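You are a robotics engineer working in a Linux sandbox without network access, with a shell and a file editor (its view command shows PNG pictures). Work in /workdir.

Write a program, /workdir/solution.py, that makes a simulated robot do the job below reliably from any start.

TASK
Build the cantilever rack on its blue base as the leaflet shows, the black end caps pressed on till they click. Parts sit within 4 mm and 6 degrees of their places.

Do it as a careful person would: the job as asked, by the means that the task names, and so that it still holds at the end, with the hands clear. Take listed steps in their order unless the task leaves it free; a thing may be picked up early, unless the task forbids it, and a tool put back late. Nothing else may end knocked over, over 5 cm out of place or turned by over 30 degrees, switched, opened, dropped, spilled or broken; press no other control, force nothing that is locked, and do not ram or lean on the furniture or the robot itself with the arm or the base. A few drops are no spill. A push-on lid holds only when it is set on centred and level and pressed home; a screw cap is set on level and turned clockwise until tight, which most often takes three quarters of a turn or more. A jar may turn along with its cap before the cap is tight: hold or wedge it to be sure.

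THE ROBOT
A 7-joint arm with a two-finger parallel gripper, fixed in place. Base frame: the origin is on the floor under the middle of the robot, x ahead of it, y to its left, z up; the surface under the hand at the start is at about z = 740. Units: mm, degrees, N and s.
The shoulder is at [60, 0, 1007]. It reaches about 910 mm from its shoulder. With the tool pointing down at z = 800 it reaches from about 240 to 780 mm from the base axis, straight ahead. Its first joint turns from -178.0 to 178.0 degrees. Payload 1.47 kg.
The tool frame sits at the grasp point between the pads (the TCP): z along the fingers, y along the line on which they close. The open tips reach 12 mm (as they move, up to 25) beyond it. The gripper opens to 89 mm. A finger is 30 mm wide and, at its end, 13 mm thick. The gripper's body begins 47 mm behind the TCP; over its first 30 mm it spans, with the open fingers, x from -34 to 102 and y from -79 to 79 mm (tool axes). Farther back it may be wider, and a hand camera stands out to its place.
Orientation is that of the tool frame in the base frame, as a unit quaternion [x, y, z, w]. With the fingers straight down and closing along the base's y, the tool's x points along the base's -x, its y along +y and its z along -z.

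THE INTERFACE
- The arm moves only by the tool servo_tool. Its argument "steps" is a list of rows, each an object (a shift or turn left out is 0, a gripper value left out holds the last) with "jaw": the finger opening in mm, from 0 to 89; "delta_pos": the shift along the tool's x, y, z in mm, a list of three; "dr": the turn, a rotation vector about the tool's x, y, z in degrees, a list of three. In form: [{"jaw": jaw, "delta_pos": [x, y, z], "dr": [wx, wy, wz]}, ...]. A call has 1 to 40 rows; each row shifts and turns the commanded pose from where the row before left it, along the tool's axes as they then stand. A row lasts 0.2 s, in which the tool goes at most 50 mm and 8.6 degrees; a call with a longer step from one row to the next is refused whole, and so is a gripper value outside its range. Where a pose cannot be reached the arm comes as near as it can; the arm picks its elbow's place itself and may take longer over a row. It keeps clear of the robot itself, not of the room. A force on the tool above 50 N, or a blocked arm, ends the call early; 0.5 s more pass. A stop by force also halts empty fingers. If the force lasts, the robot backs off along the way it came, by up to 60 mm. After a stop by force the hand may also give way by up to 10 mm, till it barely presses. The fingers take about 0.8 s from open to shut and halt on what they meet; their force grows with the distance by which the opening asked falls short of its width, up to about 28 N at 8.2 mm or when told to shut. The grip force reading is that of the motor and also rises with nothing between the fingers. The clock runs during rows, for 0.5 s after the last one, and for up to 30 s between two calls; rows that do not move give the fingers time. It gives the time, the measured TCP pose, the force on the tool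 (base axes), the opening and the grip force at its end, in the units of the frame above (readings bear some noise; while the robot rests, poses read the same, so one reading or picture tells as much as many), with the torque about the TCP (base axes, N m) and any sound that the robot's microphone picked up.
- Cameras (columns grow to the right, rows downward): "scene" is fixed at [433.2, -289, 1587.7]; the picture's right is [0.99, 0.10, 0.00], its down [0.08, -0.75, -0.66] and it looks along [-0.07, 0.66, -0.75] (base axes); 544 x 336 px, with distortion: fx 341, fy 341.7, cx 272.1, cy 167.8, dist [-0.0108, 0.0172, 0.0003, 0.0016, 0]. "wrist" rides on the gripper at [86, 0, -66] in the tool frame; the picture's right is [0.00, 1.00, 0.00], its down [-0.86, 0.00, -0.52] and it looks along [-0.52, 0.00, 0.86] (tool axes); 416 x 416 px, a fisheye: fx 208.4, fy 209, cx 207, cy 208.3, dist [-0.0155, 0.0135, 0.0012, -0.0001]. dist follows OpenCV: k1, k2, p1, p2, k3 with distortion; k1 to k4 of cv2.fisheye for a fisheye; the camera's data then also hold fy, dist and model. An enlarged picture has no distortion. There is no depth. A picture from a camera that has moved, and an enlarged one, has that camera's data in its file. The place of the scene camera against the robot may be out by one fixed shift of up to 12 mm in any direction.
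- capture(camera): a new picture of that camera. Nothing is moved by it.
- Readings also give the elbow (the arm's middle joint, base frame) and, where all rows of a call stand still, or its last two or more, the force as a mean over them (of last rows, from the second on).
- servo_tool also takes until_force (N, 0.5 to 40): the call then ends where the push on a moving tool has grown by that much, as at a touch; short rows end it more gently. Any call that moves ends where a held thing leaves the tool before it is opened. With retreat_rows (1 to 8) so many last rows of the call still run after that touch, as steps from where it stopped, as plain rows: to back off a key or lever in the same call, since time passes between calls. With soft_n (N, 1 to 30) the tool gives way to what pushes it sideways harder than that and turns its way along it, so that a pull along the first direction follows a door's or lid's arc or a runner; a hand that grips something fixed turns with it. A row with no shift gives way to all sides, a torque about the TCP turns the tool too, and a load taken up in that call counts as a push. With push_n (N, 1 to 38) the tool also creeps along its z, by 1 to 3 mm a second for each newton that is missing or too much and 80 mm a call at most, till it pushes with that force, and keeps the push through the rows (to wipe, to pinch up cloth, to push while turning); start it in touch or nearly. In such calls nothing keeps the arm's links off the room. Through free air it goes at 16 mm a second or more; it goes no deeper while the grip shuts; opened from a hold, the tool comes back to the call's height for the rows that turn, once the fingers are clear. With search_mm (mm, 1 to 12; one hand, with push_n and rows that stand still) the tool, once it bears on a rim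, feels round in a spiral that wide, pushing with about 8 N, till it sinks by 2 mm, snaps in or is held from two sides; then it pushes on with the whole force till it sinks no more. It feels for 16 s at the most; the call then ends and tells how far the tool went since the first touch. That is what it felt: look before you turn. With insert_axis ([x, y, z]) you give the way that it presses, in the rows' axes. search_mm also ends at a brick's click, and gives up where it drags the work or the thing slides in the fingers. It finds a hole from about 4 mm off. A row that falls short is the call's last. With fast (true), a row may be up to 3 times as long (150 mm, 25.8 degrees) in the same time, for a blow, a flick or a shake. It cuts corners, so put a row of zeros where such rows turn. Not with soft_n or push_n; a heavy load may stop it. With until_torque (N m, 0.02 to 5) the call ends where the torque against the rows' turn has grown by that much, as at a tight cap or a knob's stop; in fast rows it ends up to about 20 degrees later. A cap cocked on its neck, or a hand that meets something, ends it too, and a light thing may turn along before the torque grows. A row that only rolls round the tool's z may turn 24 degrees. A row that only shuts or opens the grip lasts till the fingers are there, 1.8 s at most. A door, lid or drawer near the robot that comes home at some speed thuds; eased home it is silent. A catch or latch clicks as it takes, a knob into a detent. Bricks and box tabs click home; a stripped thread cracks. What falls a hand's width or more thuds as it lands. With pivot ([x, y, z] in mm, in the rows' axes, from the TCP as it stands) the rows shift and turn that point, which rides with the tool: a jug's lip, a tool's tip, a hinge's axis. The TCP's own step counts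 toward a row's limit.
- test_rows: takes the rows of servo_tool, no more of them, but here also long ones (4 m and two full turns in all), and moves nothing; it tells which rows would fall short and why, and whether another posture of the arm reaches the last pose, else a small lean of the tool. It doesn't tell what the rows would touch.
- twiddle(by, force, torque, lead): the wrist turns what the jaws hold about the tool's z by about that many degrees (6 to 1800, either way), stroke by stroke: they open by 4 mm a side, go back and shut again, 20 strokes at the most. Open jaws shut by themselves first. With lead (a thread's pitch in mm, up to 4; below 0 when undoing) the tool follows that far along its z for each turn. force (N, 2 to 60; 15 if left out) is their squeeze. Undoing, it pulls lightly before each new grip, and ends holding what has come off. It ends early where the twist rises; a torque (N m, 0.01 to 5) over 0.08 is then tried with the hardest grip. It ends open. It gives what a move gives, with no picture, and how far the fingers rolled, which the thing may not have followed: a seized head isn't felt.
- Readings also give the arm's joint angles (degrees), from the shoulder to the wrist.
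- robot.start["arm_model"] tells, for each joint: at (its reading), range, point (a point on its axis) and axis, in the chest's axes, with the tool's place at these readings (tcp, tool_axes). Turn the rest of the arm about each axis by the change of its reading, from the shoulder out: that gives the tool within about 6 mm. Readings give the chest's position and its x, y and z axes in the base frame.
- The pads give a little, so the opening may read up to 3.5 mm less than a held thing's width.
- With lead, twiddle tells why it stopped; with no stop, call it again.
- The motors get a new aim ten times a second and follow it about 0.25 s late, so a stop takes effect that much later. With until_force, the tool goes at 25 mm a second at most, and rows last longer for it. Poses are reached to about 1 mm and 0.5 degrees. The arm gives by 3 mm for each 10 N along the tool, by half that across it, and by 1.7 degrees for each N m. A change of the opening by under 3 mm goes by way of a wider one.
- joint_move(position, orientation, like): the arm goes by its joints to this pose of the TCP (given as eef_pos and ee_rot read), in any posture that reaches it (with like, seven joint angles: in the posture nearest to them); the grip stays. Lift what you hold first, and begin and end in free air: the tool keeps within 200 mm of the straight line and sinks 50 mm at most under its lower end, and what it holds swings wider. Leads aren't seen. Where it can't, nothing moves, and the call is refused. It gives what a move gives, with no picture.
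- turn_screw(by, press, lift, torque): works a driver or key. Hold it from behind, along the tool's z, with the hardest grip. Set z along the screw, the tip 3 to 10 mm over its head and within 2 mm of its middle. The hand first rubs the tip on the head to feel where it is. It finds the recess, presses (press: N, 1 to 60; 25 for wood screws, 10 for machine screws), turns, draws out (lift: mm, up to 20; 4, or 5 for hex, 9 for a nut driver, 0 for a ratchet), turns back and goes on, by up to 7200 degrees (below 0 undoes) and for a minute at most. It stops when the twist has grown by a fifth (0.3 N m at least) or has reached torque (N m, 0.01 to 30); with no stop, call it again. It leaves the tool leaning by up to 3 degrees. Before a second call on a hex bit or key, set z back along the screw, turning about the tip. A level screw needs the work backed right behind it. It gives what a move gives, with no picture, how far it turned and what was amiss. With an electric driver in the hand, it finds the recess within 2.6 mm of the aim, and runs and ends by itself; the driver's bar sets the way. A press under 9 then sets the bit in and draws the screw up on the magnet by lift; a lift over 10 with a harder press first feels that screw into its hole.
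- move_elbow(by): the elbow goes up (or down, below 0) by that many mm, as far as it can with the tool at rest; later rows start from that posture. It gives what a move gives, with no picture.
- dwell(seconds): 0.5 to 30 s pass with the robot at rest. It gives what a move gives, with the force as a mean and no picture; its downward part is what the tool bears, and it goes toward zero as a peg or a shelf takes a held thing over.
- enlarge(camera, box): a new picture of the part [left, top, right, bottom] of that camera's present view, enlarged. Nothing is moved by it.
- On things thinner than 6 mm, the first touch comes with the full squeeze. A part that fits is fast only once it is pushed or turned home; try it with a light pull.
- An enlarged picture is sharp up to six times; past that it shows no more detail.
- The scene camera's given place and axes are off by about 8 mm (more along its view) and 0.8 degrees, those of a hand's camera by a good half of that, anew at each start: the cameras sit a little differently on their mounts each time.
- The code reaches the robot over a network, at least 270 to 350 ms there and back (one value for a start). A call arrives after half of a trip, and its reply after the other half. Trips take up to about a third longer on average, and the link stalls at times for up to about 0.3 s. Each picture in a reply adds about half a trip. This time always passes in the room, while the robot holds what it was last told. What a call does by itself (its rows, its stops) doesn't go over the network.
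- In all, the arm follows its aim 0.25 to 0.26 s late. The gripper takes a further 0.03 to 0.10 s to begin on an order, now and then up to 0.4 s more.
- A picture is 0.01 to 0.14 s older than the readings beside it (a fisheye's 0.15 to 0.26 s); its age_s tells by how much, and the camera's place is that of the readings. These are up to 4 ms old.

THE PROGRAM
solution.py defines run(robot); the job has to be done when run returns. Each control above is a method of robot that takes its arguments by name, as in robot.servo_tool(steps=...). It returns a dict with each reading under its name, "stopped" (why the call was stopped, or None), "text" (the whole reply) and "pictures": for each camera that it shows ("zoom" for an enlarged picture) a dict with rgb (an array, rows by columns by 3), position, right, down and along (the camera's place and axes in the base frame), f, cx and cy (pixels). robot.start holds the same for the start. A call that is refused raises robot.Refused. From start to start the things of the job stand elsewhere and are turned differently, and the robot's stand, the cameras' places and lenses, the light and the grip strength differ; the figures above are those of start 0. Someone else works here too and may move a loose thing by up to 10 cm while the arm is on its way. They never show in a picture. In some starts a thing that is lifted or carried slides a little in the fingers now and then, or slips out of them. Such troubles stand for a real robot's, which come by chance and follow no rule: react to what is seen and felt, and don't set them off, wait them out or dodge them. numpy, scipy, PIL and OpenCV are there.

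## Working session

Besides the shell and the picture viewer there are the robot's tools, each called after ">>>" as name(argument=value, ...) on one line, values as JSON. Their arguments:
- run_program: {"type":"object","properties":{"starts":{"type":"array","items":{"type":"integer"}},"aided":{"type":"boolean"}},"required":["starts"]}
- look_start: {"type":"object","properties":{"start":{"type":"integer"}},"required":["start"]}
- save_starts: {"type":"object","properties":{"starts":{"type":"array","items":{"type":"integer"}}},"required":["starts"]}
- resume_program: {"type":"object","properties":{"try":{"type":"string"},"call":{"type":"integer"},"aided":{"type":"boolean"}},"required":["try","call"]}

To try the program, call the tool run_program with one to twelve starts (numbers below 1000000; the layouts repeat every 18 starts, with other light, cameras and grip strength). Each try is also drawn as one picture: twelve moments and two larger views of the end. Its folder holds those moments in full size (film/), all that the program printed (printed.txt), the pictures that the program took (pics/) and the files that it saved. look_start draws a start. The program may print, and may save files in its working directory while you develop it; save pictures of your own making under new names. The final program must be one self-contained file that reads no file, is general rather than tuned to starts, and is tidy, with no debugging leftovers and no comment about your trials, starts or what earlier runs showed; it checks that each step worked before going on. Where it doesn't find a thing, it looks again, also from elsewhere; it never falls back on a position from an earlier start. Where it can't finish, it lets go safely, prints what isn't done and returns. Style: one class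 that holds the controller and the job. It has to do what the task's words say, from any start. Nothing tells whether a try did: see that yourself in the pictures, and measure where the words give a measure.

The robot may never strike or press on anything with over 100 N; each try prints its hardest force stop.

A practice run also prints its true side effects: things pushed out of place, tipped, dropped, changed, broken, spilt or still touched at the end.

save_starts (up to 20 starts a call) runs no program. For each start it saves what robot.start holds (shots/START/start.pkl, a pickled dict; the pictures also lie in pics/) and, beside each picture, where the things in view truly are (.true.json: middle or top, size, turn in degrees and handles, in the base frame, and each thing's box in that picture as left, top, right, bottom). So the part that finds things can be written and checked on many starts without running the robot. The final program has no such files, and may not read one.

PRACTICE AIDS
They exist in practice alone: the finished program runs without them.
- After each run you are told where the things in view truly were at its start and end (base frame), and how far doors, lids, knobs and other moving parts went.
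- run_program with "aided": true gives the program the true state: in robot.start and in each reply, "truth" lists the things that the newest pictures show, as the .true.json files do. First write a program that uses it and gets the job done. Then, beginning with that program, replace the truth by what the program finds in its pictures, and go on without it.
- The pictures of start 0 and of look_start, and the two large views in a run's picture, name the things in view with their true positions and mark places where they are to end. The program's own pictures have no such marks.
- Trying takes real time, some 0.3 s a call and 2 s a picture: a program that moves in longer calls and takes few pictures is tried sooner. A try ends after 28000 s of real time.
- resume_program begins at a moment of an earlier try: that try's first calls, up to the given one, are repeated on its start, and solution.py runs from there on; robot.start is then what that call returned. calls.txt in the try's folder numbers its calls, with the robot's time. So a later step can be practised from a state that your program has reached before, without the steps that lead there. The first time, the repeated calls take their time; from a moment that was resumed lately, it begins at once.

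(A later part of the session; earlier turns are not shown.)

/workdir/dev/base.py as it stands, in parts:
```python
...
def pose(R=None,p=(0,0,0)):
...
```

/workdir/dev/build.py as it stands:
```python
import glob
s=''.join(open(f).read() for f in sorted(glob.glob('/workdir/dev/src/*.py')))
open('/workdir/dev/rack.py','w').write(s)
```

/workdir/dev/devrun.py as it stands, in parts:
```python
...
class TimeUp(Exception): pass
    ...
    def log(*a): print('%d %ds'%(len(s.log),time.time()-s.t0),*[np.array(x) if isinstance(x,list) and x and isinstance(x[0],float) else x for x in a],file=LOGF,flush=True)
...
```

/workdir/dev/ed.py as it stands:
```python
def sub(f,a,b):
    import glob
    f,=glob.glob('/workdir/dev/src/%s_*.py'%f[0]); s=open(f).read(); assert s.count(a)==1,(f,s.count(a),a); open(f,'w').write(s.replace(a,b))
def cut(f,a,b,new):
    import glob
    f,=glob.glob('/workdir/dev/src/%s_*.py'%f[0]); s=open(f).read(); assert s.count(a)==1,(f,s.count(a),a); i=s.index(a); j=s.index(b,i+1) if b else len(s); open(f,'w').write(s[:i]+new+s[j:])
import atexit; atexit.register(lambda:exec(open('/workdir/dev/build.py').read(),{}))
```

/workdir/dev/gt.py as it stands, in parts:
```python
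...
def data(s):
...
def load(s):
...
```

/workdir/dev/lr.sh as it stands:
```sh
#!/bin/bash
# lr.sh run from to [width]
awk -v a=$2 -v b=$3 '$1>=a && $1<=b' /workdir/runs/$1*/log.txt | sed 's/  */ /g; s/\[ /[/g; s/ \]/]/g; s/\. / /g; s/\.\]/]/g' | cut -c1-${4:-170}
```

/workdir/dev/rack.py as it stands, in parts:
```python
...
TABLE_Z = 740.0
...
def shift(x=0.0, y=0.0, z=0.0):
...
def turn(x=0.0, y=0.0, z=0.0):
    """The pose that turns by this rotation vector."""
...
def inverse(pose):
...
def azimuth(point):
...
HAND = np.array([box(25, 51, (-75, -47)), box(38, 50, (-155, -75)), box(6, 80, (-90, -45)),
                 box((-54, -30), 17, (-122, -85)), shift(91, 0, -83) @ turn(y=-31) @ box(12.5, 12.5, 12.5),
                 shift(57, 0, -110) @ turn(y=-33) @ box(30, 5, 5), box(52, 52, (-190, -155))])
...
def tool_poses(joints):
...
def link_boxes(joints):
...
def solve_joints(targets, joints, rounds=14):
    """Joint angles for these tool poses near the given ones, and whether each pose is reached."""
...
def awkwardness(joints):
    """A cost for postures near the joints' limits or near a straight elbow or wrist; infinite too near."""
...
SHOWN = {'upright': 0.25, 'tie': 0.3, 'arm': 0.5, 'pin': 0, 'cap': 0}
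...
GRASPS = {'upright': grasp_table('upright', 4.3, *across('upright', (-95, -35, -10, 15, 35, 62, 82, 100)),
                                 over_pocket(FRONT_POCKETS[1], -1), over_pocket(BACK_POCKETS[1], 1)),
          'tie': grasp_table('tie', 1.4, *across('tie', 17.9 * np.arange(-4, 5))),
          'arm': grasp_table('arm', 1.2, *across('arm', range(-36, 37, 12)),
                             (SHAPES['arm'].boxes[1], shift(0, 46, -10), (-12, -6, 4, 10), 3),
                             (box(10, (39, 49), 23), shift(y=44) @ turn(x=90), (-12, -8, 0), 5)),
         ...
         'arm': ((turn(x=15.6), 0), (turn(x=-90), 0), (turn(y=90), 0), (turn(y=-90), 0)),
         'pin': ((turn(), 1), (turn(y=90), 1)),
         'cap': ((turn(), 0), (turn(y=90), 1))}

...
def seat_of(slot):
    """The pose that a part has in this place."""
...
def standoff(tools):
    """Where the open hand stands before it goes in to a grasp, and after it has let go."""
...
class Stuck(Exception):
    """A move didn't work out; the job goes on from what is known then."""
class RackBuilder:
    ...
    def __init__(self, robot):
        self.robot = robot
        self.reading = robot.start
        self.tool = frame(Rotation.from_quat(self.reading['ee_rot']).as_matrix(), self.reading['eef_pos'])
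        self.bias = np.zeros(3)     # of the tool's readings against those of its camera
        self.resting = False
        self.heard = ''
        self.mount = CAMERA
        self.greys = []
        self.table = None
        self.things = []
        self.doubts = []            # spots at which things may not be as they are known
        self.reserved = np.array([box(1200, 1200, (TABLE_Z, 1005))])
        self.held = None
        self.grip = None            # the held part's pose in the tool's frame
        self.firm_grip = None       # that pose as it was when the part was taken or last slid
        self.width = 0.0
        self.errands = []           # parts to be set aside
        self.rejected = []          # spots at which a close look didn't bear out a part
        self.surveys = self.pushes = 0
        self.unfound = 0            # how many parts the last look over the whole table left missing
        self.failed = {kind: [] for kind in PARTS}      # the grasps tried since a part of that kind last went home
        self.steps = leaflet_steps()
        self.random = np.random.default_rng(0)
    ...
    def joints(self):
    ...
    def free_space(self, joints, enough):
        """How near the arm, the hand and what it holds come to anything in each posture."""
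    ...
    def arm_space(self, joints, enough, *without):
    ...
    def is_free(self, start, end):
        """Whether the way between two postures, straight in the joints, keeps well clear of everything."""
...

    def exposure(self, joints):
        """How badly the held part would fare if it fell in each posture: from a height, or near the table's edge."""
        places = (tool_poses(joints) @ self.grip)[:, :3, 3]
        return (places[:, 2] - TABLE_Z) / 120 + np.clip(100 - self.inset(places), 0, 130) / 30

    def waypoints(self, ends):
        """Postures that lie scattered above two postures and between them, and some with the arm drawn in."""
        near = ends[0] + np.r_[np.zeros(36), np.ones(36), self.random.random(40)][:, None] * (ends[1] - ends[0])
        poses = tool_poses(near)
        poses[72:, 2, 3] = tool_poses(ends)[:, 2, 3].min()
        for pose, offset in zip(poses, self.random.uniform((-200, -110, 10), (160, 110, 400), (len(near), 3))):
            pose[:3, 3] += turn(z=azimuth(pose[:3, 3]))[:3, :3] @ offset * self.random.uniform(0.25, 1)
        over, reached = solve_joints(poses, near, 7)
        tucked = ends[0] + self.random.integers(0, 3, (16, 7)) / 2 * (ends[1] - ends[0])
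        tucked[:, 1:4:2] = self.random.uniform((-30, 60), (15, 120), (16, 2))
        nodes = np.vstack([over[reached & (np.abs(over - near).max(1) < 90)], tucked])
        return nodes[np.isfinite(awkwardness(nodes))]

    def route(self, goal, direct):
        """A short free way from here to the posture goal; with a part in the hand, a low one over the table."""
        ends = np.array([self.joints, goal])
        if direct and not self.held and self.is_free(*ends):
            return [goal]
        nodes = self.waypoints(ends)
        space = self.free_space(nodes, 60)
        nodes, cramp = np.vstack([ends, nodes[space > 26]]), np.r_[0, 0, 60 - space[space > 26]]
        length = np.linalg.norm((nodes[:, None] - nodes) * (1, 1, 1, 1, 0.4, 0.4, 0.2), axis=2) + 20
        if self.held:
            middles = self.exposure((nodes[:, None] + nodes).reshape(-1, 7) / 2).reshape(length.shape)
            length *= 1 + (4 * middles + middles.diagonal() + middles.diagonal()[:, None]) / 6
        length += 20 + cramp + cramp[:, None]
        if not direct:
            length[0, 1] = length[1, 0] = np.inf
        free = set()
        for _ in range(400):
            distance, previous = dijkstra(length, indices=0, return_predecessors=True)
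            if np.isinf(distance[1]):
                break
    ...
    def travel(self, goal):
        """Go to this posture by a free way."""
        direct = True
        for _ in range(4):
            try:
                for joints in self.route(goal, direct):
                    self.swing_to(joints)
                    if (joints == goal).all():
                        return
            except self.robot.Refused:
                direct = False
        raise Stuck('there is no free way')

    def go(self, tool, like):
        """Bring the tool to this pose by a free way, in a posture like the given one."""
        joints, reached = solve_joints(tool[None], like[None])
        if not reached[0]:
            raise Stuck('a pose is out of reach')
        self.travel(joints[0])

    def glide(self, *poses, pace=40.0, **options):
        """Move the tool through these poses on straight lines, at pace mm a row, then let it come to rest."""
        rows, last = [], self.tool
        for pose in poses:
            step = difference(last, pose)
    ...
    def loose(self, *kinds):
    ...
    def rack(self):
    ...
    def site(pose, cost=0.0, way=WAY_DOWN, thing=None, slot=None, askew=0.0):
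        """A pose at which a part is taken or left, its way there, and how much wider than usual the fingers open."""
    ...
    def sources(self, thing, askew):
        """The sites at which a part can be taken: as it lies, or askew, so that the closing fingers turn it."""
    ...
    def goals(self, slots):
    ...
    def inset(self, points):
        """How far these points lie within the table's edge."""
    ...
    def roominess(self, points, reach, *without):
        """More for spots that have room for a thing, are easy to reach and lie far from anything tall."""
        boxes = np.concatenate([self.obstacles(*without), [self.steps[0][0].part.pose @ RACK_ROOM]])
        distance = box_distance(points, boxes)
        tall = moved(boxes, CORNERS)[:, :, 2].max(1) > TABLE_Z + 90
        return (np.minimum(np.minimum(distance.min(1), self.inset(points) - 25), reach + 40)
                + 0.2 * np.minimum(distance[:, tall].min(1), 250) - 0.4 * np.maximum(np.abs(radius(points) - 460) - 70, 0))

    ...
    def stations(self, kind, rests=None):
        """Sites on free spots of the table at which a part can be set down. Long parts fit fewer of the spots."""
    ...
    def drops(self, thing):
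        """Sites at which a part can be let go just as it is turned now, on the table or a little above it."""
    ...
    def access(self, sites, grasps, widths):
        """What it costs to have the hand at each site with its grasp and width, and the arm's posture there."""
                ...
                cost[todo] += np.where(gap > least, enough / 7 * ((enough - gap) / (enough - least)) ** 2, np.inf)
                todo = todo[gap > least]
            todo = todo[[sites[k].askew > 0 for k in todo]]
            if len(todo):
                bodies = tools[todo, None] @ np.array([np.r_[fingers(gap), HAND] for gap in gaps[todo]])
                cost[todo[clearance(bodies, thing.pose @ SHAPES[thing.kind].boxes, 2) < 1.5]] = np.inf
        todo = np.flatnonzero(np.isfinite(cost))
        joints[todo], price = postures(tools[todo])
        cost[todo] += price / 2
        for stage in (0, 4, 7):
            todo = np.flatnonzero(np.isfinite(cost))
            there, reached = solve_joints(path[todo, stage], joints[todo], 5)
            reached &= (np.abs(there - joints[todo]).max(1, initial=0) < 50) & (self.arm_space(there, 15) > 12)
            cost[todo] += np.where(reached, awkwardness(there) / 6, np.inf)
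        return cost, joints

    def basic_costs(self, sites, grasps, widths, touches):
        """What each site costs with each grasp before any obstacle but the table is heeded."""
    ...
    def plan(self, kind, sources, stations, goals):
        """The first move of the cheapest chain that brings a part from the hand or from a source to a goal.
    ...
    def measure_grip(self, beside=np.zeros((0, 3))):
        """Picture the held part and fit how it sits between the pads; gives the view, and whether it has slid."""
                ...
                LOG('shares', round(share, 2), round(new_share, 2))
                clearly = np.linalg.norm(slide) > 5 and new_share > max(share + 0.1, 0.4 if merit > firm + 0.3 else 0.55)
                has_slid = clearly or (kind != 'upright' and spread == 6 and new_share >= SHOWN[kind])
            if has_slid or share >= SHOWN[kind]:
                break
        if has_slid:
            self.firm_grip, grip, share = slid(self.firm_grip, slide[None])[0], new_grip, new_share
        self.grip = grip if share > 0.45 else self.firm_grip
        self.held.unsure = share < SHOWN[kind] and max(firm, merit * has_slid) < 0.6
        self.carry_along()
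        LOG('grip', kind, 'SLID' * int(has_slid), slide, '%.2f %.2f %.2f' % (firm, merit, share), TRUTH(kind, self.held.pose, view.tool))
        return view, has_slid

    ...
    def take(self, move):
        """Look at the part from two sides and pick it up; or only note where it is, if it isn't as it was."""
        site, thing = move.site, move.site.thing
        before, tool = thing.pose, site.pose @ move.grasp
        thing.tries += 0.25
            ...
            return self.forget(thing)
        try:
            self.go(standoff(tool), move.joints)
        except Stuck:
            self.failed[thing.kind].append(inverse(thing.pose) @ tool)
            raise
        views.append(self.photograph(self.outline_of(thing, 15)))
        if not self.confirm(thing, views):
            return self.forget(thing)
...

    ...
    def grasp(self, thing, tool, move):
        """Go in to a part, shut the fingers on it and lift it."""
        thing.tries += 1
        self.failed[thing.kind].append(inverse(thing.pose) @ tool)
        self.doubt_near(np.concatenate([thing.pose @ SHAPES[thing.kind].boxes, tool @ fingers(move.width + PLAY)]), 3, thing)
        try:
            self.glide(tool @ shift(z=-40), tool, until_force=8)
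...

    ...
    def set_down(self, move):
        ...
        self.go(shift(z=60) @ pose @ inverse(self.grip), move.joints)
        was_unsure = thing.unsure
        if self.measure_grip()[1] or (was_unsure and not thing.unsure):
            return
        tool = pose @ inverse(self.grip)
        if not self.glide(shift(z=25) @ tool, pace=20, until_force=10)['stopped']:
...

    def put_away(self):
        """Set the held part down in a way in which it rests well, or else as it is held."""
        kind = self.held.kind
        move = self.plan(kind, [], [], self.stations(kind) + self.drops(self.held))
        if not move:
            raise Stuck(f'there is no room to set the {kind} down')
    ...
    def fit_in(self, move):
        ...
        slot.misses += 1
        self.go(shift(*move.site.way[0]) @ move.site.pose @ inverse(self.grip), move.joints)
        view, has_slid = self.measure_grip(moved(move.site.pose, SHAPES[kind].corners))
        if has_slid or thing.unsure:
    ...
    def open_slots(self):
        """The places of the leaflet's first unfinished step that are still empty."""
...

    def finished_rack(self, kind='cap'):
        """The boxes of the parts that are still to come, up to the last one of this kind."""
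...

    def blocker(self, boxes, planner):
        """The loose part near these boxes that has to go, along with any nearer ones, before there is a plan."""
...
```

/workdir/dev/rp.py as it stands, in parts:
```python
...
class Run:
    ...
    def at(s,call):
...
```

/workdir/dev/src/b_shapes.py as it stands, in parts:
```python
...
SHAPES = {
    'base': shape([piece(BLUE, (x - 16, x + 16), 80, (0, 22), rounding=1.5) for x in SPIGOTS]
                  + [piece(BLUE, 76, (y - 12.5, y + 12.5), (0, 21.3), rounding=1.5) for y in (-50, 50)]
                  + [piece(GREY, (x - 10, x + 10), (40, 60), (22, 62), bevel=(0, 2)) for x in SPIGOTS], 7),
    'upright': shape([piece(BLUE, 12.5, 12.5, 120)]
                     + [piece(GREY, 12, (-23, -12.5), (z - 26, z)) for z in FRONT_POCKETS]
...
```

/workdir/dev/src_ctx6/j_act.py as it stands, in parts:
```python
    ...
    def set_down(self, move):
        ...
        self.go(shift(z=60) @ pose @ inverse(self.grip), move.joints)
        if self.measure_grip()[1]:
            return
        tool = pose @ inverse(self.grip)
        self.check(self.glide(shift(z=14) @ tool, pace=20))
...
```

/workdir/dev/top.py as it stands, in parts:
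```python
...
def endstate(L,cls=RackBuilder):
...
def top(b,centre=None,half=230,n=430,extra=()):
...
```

View /tmp/m.png

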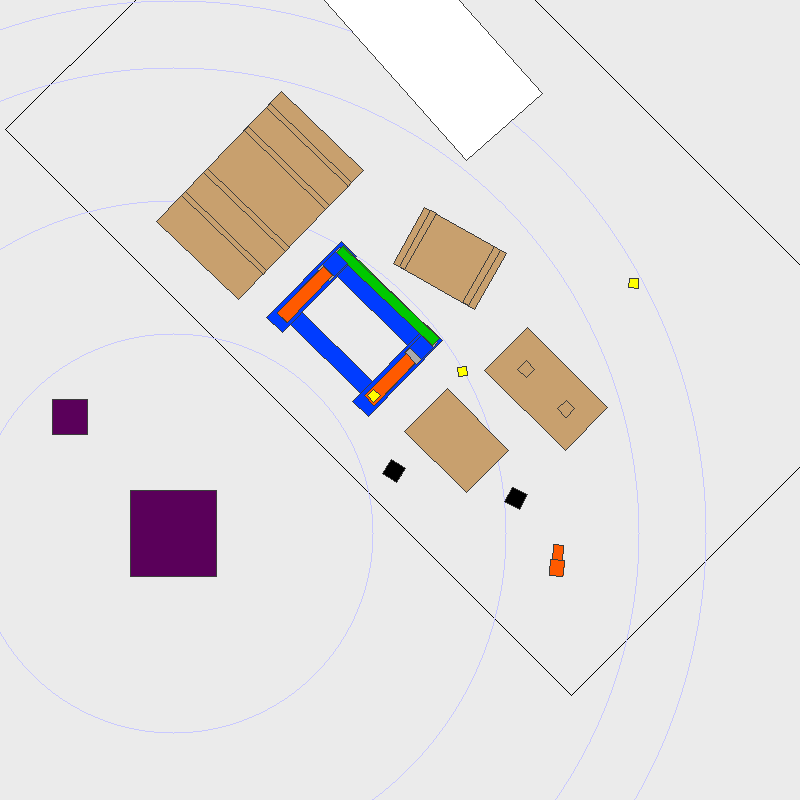

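```bash
cd /workdir/dev; export OMP_NUM_THREADS=1 OPENBLAS_NUM_THREADS=1; cat > drops.py <<'E'
from rp import *
import sys
for d in sorted(sum([glob.glob('/workdir/runs/%s*'%a) for a in sys.argv[1:]],[])):
    if not os.path.exists(d+'/data.pkl') or not os.path.exists(d+'/log.txt'): continue
    T=open(d+'/log.txt').read().splitlines(); took=[int(l.split()[0]) for l in T if ' took ' in l]
    D=[(int(l.split()[0]),l.split()[4]) for l in T if 'slipped out' in l]
    print(d[14:],'grasps',len(took),'slides',sum('SLID' in l for l in T),'drops',len(D))
    if not D: continue
    P,L=pickle.load(open(d+'/data.pkl','rb'))
    for c,kind in D:
        k=max(t for t in took if t<=c); a=next(l for l in L[c-2::-1] if 'eef_pos' in l); e=next(l for l in L[c-1::-1] if 'eef_pos' in l)
        get=lambda c:[np.array(x['centre']) for x in next((l['truth'] for l in L[c-1::-1] if l.get('truth')),[]) if x['name'].endswith(kind)]
        A,B=get(c-2),get(min(c+9,len(L))); new=[p for p in B if all(np.linalg.norm(p-q)>15 for q in A)]
        print('    ',c,kind,L[c-1]['call'],'%.0fs after grasp'%(e['time']-L[k-1]['time']),'dur %.1f'%(e['time']-a['time']),np.int32(a['eef_pos']),np.int32(e['eef_pos']),'->',[p.astype(int).tolist() for p in new][:2],e.get('heard',''))
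E
python3 drops.py 01 02 | cut -c1-200
```

```text
016_start74 grasps 9 slides 0 drops 0
016_start81 grasps 2 slides 0 drops 0
016_start86 grasps 11 slides 0 drops 0
016_start90 grasps 7 slides 0 drops 0
017_start103 grasps 10 slides 0 drops 0
017_start107 grasps 9 slides 0 drops 0
017_start108 grasps 8 slides 0 drops 0
019_start111 grasps 3 slides 3 drops 0
019_start112 grasps 4 slides 3 drops 0
019_start118 grasps 6 slides 4 drops 0
019_start121 grasps 5 slides 1 drops 0
020_start123 grasps 0 slides 0 drops 0
021_start149 grasps 31 slides 20 drops 2
     183 pin servo_tool 16s after grasp dur 2.3 [187 355 839] [185 352 805] -> [[173, 339, 747]] 
     1565 pin joint_move 157s after grasp dur 3.9 [169 489 975] [-174  444  844] -> [[-211, 423, 747]] 
021_start150 grasps 17 slides 0 drops 0
021_start152 grasps 25 slides 4 drops 1
     132 arm servo_tool 19s after grasp dur 2.0 [ 455 -284  807] [ 455 -285  796] -> [[469, -264, 750]] 
021_start153 grasps 25 slides 2 drops 1
     170 upright servo_tool 6s after grasp dur 2.0 [698 -57 815] [679 -82 882] -> [] 
022_start146 grasps 27 slides 2 drops 0
022_start147 grasps 22 slides 3 drops 0
022_start156 grasps 10 slides 0 drops 0
022_start158 grasps 19 slides 4 drops 1
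     691 arm joint_move 81s after grasp dur 2.7 [634 -61 839] [530 -48 923] -> [[137, -252, 23]] thud
```

```bash
cd /workdir/dev; export OMP_NUM_THREADS=1 OPENBLAS_NUM_THREADS=1; ./lr.sh 022_start156 380 432 | grep -v -E "trim|took|bearer|shares" | head -16; cat > t27.py <<'E'
from rp import *
from top import top
import sys
r=Run(sys.argv[1]); b=r.at(int(sys.argv[2])); rack.LOG=print
k=b.held.kind; m=b.plan(k,[],b.stations(k),b.goals(b.open_slots()))
tool=shift(*m.site.way[0])@m.site.pose@inverse(b.grip); g,ok=solve_joints(tool[None],m.joints[None]); g=g[0]
print(b.joints,g,tool[:3,3],'space',b.free_space(np.array([b.joints,g]),60),'arm',b.arm_space(np.array([b.joints,g]),60))
ends=np.array([b.joints,g]); N=b.waypoints(ends); sp=b.free_space(N,60); N=N[sp>26]; print(len(N),'to start',sum(b.is_free(ends[0],n) for n in N),'to goal',sum(b.is_free(n,g) for n in N))
for z in (10,30,60,100,150,200,250):
    j,ok=solve_joints((shift(z=z)@tool)[None],g[None]); print(z,j.round(),ok,b.free_space(j,60),b.arm_space(j,60),awkwardness(j),b.is_free(g,j[0]))
t0=time.time(); print([len(b.route(g,True)) for _ in range(5)],time.time()-t0)
cv2.imwrite('/tmp/m.png',top(b,tool[:3,3],500,700,extra=np.concatenate([link_boxes(g[None])[0],tool@HAND,link_boxes(b.joints[None])[0]]))[...,::-1])
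E
python3 t27.py 022_start156 432
```

```text
380 477s grip tie [0.1 -0.4 0 1.5] 0.29 0.34 0.84 T?
384 484s in [0.2 -0.3 -0.4 -0.2 -0.1 -0.3] [-0.5 0 0.5] stopped in row 11: 
388 487s seated tie [-0 -0.1 0.3 0 0.1 -0] 0.61 [1] T?
388 487s plan arm 3.5 [-0 298 751] [0 -10 35] [-0 0.3 -1] [82 0 0 154 43 45 37] 
397 495s confirm arm [-0.2 -0.3 -0.3 0.2 -0.2 0] 0.85 [1 1] T[0.2 0.2 0.2] tilt 16/16
404 505s grip arm [-0.9 0.3 -0 -0.4] 0.93 0.98 0.75 T[0.2 0.7 -0.4] tilt 15/15 G[-1 -1 36]
404 506s plan arm 0.4 [290 367 800] [0 -11 34] [-0 0.3 -1] [55 -1 -0 147 23 24 122] 
408 511s grip arm [-1.1 0.4 0 -0.2] 0.89 0.95 0.81 T[-0.4 1.5 0.4] tilt 0/1 G[-1 -1 36]
411 516s in [0.4 -0.2 -0.7 0.4 0.1 -0.2] [0 -0.4 0] stopped in row 11: 
415 519s seated arm [0.5 -0.1 -0.2 0 0.2 0.1] 0.92 [0.9] T[-1 0 0.8] tilt 1/1
415 520s plan arm 6.8 [-299 372 750] [0 -24 31] [-0 0 -1] [71 49 60 113 -36 47 104] 
425 531s confirm arm [-0.7 0.2 -0.4 -0.2 0.4 0.2] 0.92 [1 1] T[-0.2 -0.7 -0] tilt 15/16
432 539s grip arm [0.1 0.2 -0.4 -0.3] 1.01 1.02 0.92 T[-0.2 -0.7 -0] tilt 15/15 G[-24 1 32]
432 539s plan arm 3.0 [110 359 799] [0 -24 31] [0 0 -1] [43 -14 40 154 15 38 158] 
432 539s STUCK there is no free way
432 540s plan arm 4.0 [110 359 799] [0 -24 31] [0 0 -1] [43 -14 40 154 15 38 158] 
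[ 72.8  35.4  58.1 113.7 -18.8  49.6  94.5] [ 42.19 -30.3   39.64 158.54  25.41  48.53 147.58] [112.83 295.1  859.65] space [41.16 23.  ] arm [41.16 23.  ]
16 to start 15 to goal 0
10 [[ 42. -32.  40. 158.  26.  51. 147.]] [ True] [20.34] [20.34] [2.73] True
30 [[ 40. -36.  39. 156.  26.  56. 146.]] [ True] [15.28] [15.28] [2.31] True
60 [[ 37. -40.  39. 152.  27.  63. 144.]] [ True] [7.93] [7.93] [1.81] True
100 [[ 33. -45.  39. 147.  28.  72. 141.]] [ True] [-1.97] [-1.97] [1.47] True
150 [[ 27. -48.  39. 140.  28.  83. 138.]] [ True] [-14.03] [-14.03] [1.57] True
200 [[ 20. -50.  38. 131.  29.  92. 135.]] [ True] [-26.92] [-26.92] [1.82] True
250 [[ 14. -51.  38. 122.  29. 101. 133.]] [ True] [-36.97] [-36.97] [1.81] True
[0, 0, 0, 0, 0] 0.39522266387939453
arm [ 47. 436. 751.] [-0.01  0.27  0.96] r 436
arm [-195.  423.  750.] [-0.01  0.27  0.96] r 494
arm [583. 355. 750.] [-1.  0.  0.] r 631
arm [-233.  528.  747.] [-0.99  0.02  0.12] r 603
```

View /tmp/m.png

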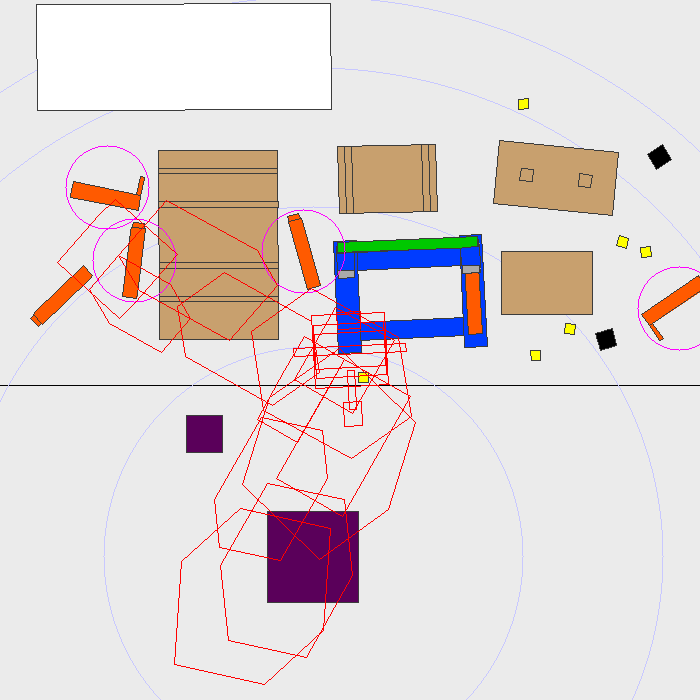

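```bash
cd /workdir/dev; export OMP_NUM_THREADS=1 OPENBLAS_NUM_THREADS=1; cat > /tmp/e.py <<'E'
from ed import *
cut('h','    def exposure(self, joints):','    def route(self, goal, direct):','''    def exposure(self, joints):
        """Roughly the chance that the held part would end on the floor if it fell in each posture."""
        places = (tool_poses(joints) @ self.grip)[:, :3, 3]
        return 0.5 * np.exp(np.minimum(-self.inset(places) / (15 + 0.45 * np.abs(places[:, 2] - TABLE_Z)), 0.7))

    def waypoints(self, ends):
        """Postures that lie scattered round two postures, above them and between them, and some with the arm drawn in."""
        near = ends[0] + np.r_[np.zeros(36), np.ones(36), self.random.random(60)][:, None] * (ends[1] - ends[0])
        poses = tool_poses(near)
        poses[72:, 2, 3] = tool_poses(ends)[:, 2, 3].min()
        for pose, offset in zip(poses, self.random.uniform((-200, -150, 0), (240, 150, 400), (len(near), 3))):
            pose[:3, 3] += turn(z=azimuth(pose[:3, 3]))[:3, :3] @ offset * self.random.uniform(0.2, 1)
        guess = near.copy()
        guess[::2, 2] *= self.random.random(len(near) // 2)
        over, reached = solve_joints(poses, guess, 7)
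        tucked = ends[0] + self.random.integers(0, 3, (16, 7)) / 2 * (ends[1] - ends[0])
        tucked[:, 1:4:2] = self.random.uniform((-30, 60), (15, 120), (16, 2))
        jittered = self.random.normal(np.repeat(ends, 16, axis=0), 9)
        nodes = np.vstack([over[reached & (np.abs(over - near).max(1) < 90)], tucked, jittered])
        return nodes[np.isfinite(awkwardness(nodes))]

''')
sub('h',"def route(self, goal, direct):","def route(self, goal, direct, effort):")
sub('h',"nodes = self.waypoints(ends)","nodes = np.vstack([self.waypoints(ends) for _ in range(effort)])")
sub('h',"length *= 1 + (4 * middles + middles.diagonal() + middles.diagonal()[:, None]) / 6","length *= 1 + 4 * (4 * middles + middles.diagonal() + middles.diagonal()[:, None])")
sub('h',"""        for _ in range(4):
            try:
                for joints in self.route(goal, direct):""","""        for effort in (1, 1, 2, 3):
            try:
                for joints in self.route(goal, direct, effort):""")
sub('j',"""        self.held.unsure = share < SHOWN[kind] and max(firm, merit * has_slid) < 0.6
""","""        borne_out = merit > 0.5 and (has_slid or np.linalg.norm(slide) < 4)
        self.held.unsure = share < SHOWN[kind] and firm < 0.6 and not borne_out
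""")
sub('j',"""        was_unsure = thing.unsure
        if self.measure_grip()[1] or (was_unsure and not thing.unsure):
            return
""","""        if self.measure_grip()[1]:
            return
""")
sub('j',"""        self.go(shift(*move.site.way[0]) @ move.site.pose @ inverse(self.grip), move.joints)
        view, has_slid""","""        thing.tries += 1
        self.go(shift(*move.site.way[0]) @ move.site.pose @ inverse(self.grip), move.joints)
        thing.tries -= 1
        view, has_slid""")
E
PYTHONPATH=. python3 /tmp/e.py; sed -i 's/b.route(g,True)/b.route(g,True,1)/' t27.py; python3 t27.py 022_start156 432 | grep -E "to start|^\[[0-9], " ; cat t22.py; python3 t22.py 2>&1 | tail -30 | cut -c1-170
```

```text
42 to start 25 to goal 7
[3, 4, 3, 4, 3] 1.6382222175598145
from rp import *
C=pickle.load(open('/tmp/gcases.pkl','rb'))
def one(c):
    b=RackBuilder(Fake()); b.greys=list(c['greys']); b.mount=c['mount']
    for k,p in c['things']: b.add(k,p)
    v=b.make_view(c['pic'],c['pic']['gap']); b.tool=v.tool; b.held=b.add(c['kind'],v.tool@c['grip']); b.grip=c['grip']; b.firm_grip=c['firm']; b.photograph=lambda *a:v
    out=[]; rack.LOG=lambda *a:out.append(a); rack.TRUTH=truthfn(lambda:c['truth']); _,sl=b.measure_grip()
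    t=min([x for x in c['truth'] if x['name'].endswith(c['kind'])] or [dict(centre=b.held.pose[:3,3])],key=lambda x:np.linalg.norm(x['centre']-b.held.pose[:3,3])); e=np.linalg.norm(t['centre']-b.held.pose[:3,3])
    if (3.5<e<60) or b.held.unsure or (sl and np.linalg.norm(out[-1][3])>8): print(c['run'][-3:],c['call'],'UNSURE'*int(b.held.unsure),*out[-1][1:],flush=True)
from multiprocessing import Pool
with Pool(2) as p: p.map(one,C)
print(len(C))
149 275  upright SLID [2.59 0.07 7.87 0.76] 0.30 0.53 0.59 T[-0.4  0.4 -0.6] tilt 1/2
149 307  upright SLID [-5.89 -0.56  0.09 21.2 ] 0.33 0.79 0.52 T[-1.4 -1.  -0.6] tilt 21/21
149 685  arm SLID [-24.19   0.58  21.23   4.76] 0.08 0.45 0.91 T[-2.2 -0.5  1.2] tilt 95/95
149 322  upright SLID [-6.19 -0.42  2.6  20.73] 0.39 0.67 0.58 T[-0.1 -0.8 -2.3] tilt 20/21
149 689  arm SLID [-16.46  -0.3   13.46   4.84] 0.46 0.78 0.85 T[-1.8 -0.5  0.5] tilt 5/5
152 292  upright  [ 4.03 -0.42  1.19 -0.92] 0.13 0.41 0.37 T[-2.3 -0.4 -3.4] tilt 0/0
153 447  arm  [-3.96 -0.05  2.39 14.51] 0.70 0.79 0.75 T[-2.4  0.4 -2.7] tilt 16/20
135
```

```bash
cd /workdir/dev; export OMP_NUM_THREADS=1 OPENBLAS_NUM_THREADS=1; cat > /tmp/e.py <<'E'
from ed import *
sub('j',"""        thing.tries += 1
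        self.go(shift(*move.site.way[0]) @ move.site.pose @ inverse(self.grip), move.joints)
        thing.tries -= 1
""","""        self.go(shift(*move.site.way[0]) @ move.site.pose @ inverse(self.grip), move.joints)
""")
sub('j',"""        try:
            self.go(standoff(tool), move.joints)
        except Stuck:
            self.failed[thing.kind].append(inverse(thing.pose) @ tool)
            raise
""","""        self.go(standoff(tool), move.joints)
""")
sub('h',"""        if not reached[0]:
            raise Stuck('a pose is out of reach')
        self.travel(joints[0])
""","""        try:
            if not reached[0]:
                raise Stuck('a pose is out of reach')
            self.travel(joints[0])
        except Stuck:
            self.barred.append(like)
            raise
""")
sub('i',"""        cost[todo] += price / 2
""","""        cost[todo] += price / 2 + sum(6 * (np.abs(joints[todo] - like).max(1, initial=0) < 12) for like in self.barred)
""")
sub('f',"""        self.surveys =""","""        self.barred = []            # postures to which the arm didn't get
        self.surveys =""")
sub('i',"""        return (np.minimum(np.minimum(distance.min(1), self.inset(points) - 25), reach + 40)
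""","""        inset = self.inset(points)
        return (np.minimum(np.minimum(distance.min(1), inset - 25), reach + 40) + 0.25 * np.minimum(inset, 190)
""")
E
PYTHONPATH=. python3 /tmp/e.py; LIM=30 timeout 570 python3 t_plan.py $(seq 45 62) 2>&1 | cut -c1-330; python3 mksol.py 3300
```

```text
L10 19s regrasps 2   
L9 25s regrasps 6   
L11 16s regrasps 5   
L12 17s regrasps 4  *arm[18] 43° 60° | 
L13 22s regrasps 5  *tie[4] 0° 0° | 
L14 20s regrasps 3  *arm[1] 9° 14° |; *tie[14] 59° 30° | 
L15 13s regrasps 2   
L17 16s regrasps 4   
L16 37s regrasps 10  *arm[4] 15° 15° |; *arm[22] 7° 7° DROP |; *tie ASKEW[16] 14° 15° |; *upr[4] 45° 44° |; *cap[3] 30° 29° |; arm[31] 0° 0° | 
L0 13s regrasps 1   
L1 22s regrasps 5  *arm[29] 32° 14° | 
L2 46s regrasps 8  *arm[9] 0° 0° |; *arm[17] 0° 0° |; PUSH pin [491. 114.] by [-19.  23.] [2] 7°; *upr[4] 29° 59° |; PUSH pin [472. 137.] by [ 46. -39.] [0] 3° 
L3 26s regrasps 5  *tie[6] 0° 0° |; arm[34] 30° 60° | FAIL cap []
L4 20s regrasps 5   
L6 23s regrasps 3  *pin[28] 0° 0° |; PUSH pin [627. 612.] by [-39. -46.] [5] 44°; PUSH pin [588. 566.] by [-58. -69.] [1] 37° 
L5 46s regrasps 6  *upr[4] 59° 60° |; *pin[3] 30° 29° |; PUSH arm [-54. 490.] by [-30.   5.] [1] 5°; *tie[4] 29° 60° |; *cap[3] 15° 15° | 
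L7 13s regrasps 5  *arm[5] 30° 30° | 
L8 50s regrasps 6  *upr[8] 10° 74° |; *arm ASKEW[15] 45° 45° |; PUSH arm [555. 379.] by [30.  0.] [0] 2°; *arm[5] 17° 15° |; PUSH pin [537. 344.] by [-59.  10.] [0] 4°; PUSH pin [478. 354.] by [-30.   0.] [0] 6°; PUSH pin [448. 354.] by [52. 30.] [0] 7°; *pin[5] 15° 0° | FAIL pin [[594, 72, 747]]
```

```bash
cd /workdir/dev; export OMP_NUM_THREADS=1 OPENBLAS_NUM_THREADS=1; python3 why.py 8; python3 - <<'E'
from why import *
b=endstate(8); print(b.out[-6:]); t=b.loose('pin')[0]; S=b.open_slots(); print([seat_of(s)[:3,3] for s in S],t.stays,t.pose[:3,2])
st=b.stations('pin'); print(len(st),np.unique([s.pose[:2,3].round(-1) for s in st],axis=0).tolist())
G,W,Tc,Q=GRASPS['pin']
def feas(S):
    basic=b.basic_costs(S,G,W,Tc); i,j=np.nonzero(np.isfinite(basic)); c,_=b.access([S[k] for k in i],G[j],W[j]); return sorted(set(j[np.isfinite(c)].tolist()))
src=feas(b.sources(t,False)); gl=feas(b.goals(S)); ang=lambda J:sorted(set((int(round(np.degrees(np.arctan2(G[j][0,2],-G[j][2,2])))),int(G[j][2,3])) for j in J))
print('src',ang(src)); print('goal',ang(gl)); print('lying',ang(feas([s for s in st if abs(s.pose[2,2])<.5]))); print('standing',ang(feas([s for s in st if abs(s.pose[2,2])>.5])))
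cv2.imwrite('/tmp/m.png',top(b,np.array([450,200]),450,700)[...,::-1])
E
```

```text
L 8
pin src cost 0 basic 34 fingers 30 hand 8 both 8 +ik 8 +arm 2 access 2 best finger gap [1.74 1.74]
   to a station: None
  without rack:pin src cost 0 basic 34 fingers 34 hand 34 both 34 +ik 34 +arm 34 access 34 best finger gap [6. 6. 6.]
   to a station: 5.2
['pin[2] 0° 0°', 'pin[2] 0° 0°', 'arm[5] 30° 90°', 'arm[11] 14° 74° |', 'arm[4] 59° 29°', 'pin[4] 14° 14°']
[array([461.37, 133.36, 981.24])] True [0.38 0.93 0.  ]
96 [[430.0, -110.0], [450.0, -230.0], [520.0, -160.0], [610.0, -220.0]]
src [(-90, -1)]
goal [(-90, 17), (-75, 20), (-75, 25), (-60, 25), (-60, 30), (-45, 28), (-45, 33), (-30, 28), (-30, 33), (-15, 27), (-15, 32), (0, 24), (0, 29), (0, 33), (15, 27), (15, 32), (30, 28), (30, 33), (45, 28), (45, 33), (60, 25), (60, 30), (75, 20), (75, 25), (90, 17)]
lying [(75, 13), (90, -1), (90, 4), (90, 8), (90, 17)]
standing [(-75, 13), (-75, 20), (-75, 25), (-60, 18), (-60, 25), (-60, 30), (-45, 21), (-45, 28), (-45, 33), (-30, 21), (-30, 28), (-30, 33), (-15, 20), (-15, 27), (-15, 32), (0, 17), (0, 24), (0, 29), (0, 33), (15, 20), (15, 27), (15, 32), (30, 21), (30, 28), (30, 33), (45, 21), (45, 28), (45, 33), (60, 18), (60, 25), (60, 30), (75, 13), (75, 20), (75, 25)]
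pin [594.  72. 747.] [-1.  0.  0.] r 538
```

View /tmp/m.png

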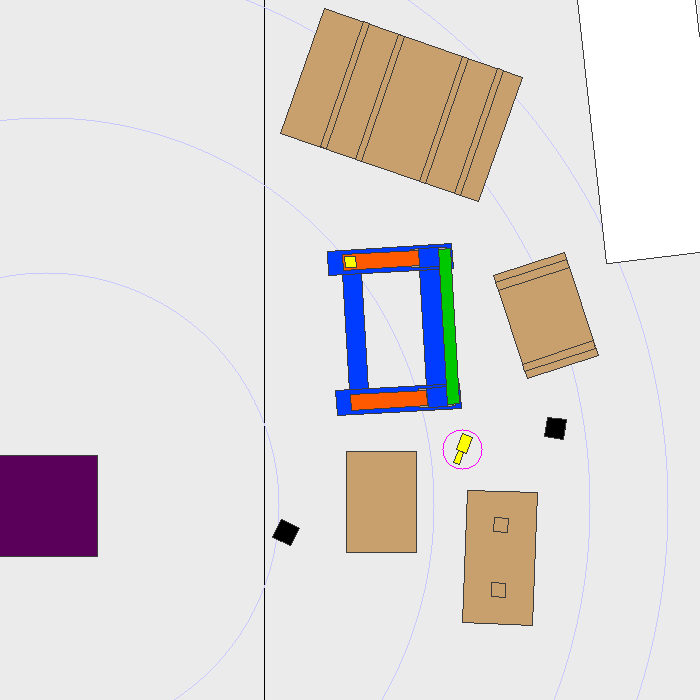

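```bash
cd /workdir/dev; export OMP_NUM_THREADS=1 OPENBLAS_NUM_THREADS=1; cat > /tmp/e.py <<'E'
from ed import *
sub('e',"'pin': ((turn(), 1), (turn(y=90), 1)),","'pin': ((turn(), 1), (turn(y=90), 1), (turn(y=-90), 1)),")
sub('e',"'cap': ((turn(), 0), (turn(y=90), 1))}","'cap': ((turn(), 0), (turn(y=90), 1), (turn(y=-90), 1))}")
cut('k',"    def finished_rack(self","    def blocker(self",'''    def plan_ahead(self, kind, sources, goals):
        """A plan that will still be good when the rack has grown up to its last part of this kind."""
        slots = [slot for step in self.steps for slot in step]
        last = max(k for k, slot in enumerate(slots) if slot.kind == kind)
        reserved = self.reserved
        self.reserved = np.concatenate([reserved] + [seat_of(slot) @ SHAPES[slot.kind].boxes
                                                     for slot in slots[:last + 1] if not slot.part])
        move = self.plan(kind, sources, [], goals)
        self.reserved = reserved
        return move

    def is_cut_off(self, thing):
        """Whether a part would be hard to take once the rack has grown."""
        thing.judged = True
        things, stations = self.things, self.stations(thing.kind)
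        self.things = [other for other in things if other is thing or other not in self.loose()]
        move = self.plan_ahead(thing.kind, self.sources(thing, False), stations)
        self.things = things
        return not move or move.cost > 20

''')
sub('j',"""        kind = self.held.kind
        move = self.plan(kind, [], [], self.stations(kind) + self.drops(self.held))
""","""        kind, sites = self.held.kind, self.stations(self.held.kind) + self.drops(self.held)
        move = self.plan_ahead(kind, [], sites) or self.plan(kind, [], [], sites)
""")
sub('i',"0.25 * np.minimum(inset, 190)","0.2 * np.minimum(inset, 180)")
sub('i',"0.2 * np.minimum(distance[:, tall].min(1), 250)","np.interp(distance[:, tall].min(1), (0, 120, 250), (0, 40, 60))")
E
PYTHONPATH=. python3 /tmp/e.py; LIM=30 timeout 570 python3 t_plan.py $(seq 45 62) 2>&1 | cut -c1-330; python3 mksol.py 3300
```

```text
L10 21s regrasps 2   
L9 24s regrasps 6   
L11 16s regrasps 5   
L12 17s regrasps 4  *arm[18] 43° 60° | 
L14 17s regrasps 2  *arm[1] 9° 14° |; *tie[14] 59° 30° | 
L13 22s regrasps 5  *tie[4] 0° 0° | 
L15 13s regrasps 2   
L17 15s regrasps 4   
L16 34s regrasps 10  *arm[4] 15° 15° |; *arm[22] 7° 7° DROP |; *tie ASKEW[16] 14° 15° |; *upr[4] 45° 44° |; *cap[3] 30° 29° |; arm[31] 0° 0° | 
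L0 11s regrasps 1   
L1 25s regrasps 5  *arm[29] 32° 14° | 
L2 27s regrasps 6  *arm[9] 0° 0° |; *arm[15] 0° 0° | 
L3 25s regrasps 5  *tie[6] 0° 0° |; arm[35] 30° 60° | FAIL cap []
L4 23s regrasps 5   
L6 28s regrasps 2  *pin[28] 0° 0° |; PUSH pin [627. 612.] by [-39. -46.] [5] 44°; PUSH pin [588. 566.] by [-58. -69.] [1] 37° 
L7 12s regrasps 5  *arm[5] 30° 30° | 
L5 45s regrasps 6  *upr[4] 59° 60° |; *pin[3] 30° 29° |; PUSH arm [-54. 490.] by [-30.   5.] [1] 5°; *tie[5] 29° 60° |; *cap[2] 15° 15° | 
L8 43s regrasps 6  *upr[8] 10° 74° |; *arm ASKEW[15] 45° 45° |; PUSH arm [555. 379.] by [90.  0.] [0] 17°; PUSH pin [537. 344.] by [-60.   0.] [0] 9°; PUSH pin [477. 344.] by [-59.  10.] [1] 6°; *arm[2] 17° 14° | 
```

```bash
cd /workdir; ls; ls runs | tail -12; wc -l dev/src/*.py solution.py; df -h /workdir | tail -1
```

```text
dev
pics
runs
shots
solution.py
start0
020_start117
020_start123
020_start126
020_start136
021_start149
021_start150
021_start152
021_start153
022_start146
022_start147
022_start156
022_start158
   140 dev/src/a_geometry.py
    87 dev/src/b_shapes.py
   128 dev/src/c_robot.py
   274 dev/src/d_vision.py
   149 dev/src/e_grasps.py
    34 dev/src/f_class.py
   341 dev/src/g_see.py
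   242 dev/src/h_move.py
   263 dev/src/i_plan.py
   282 dev/src/j_act.py
   326 dev/src/k_job.py
  2322 solution.py
  4588 total
/dev/vda        252G  5.3G   76G   7% /
```

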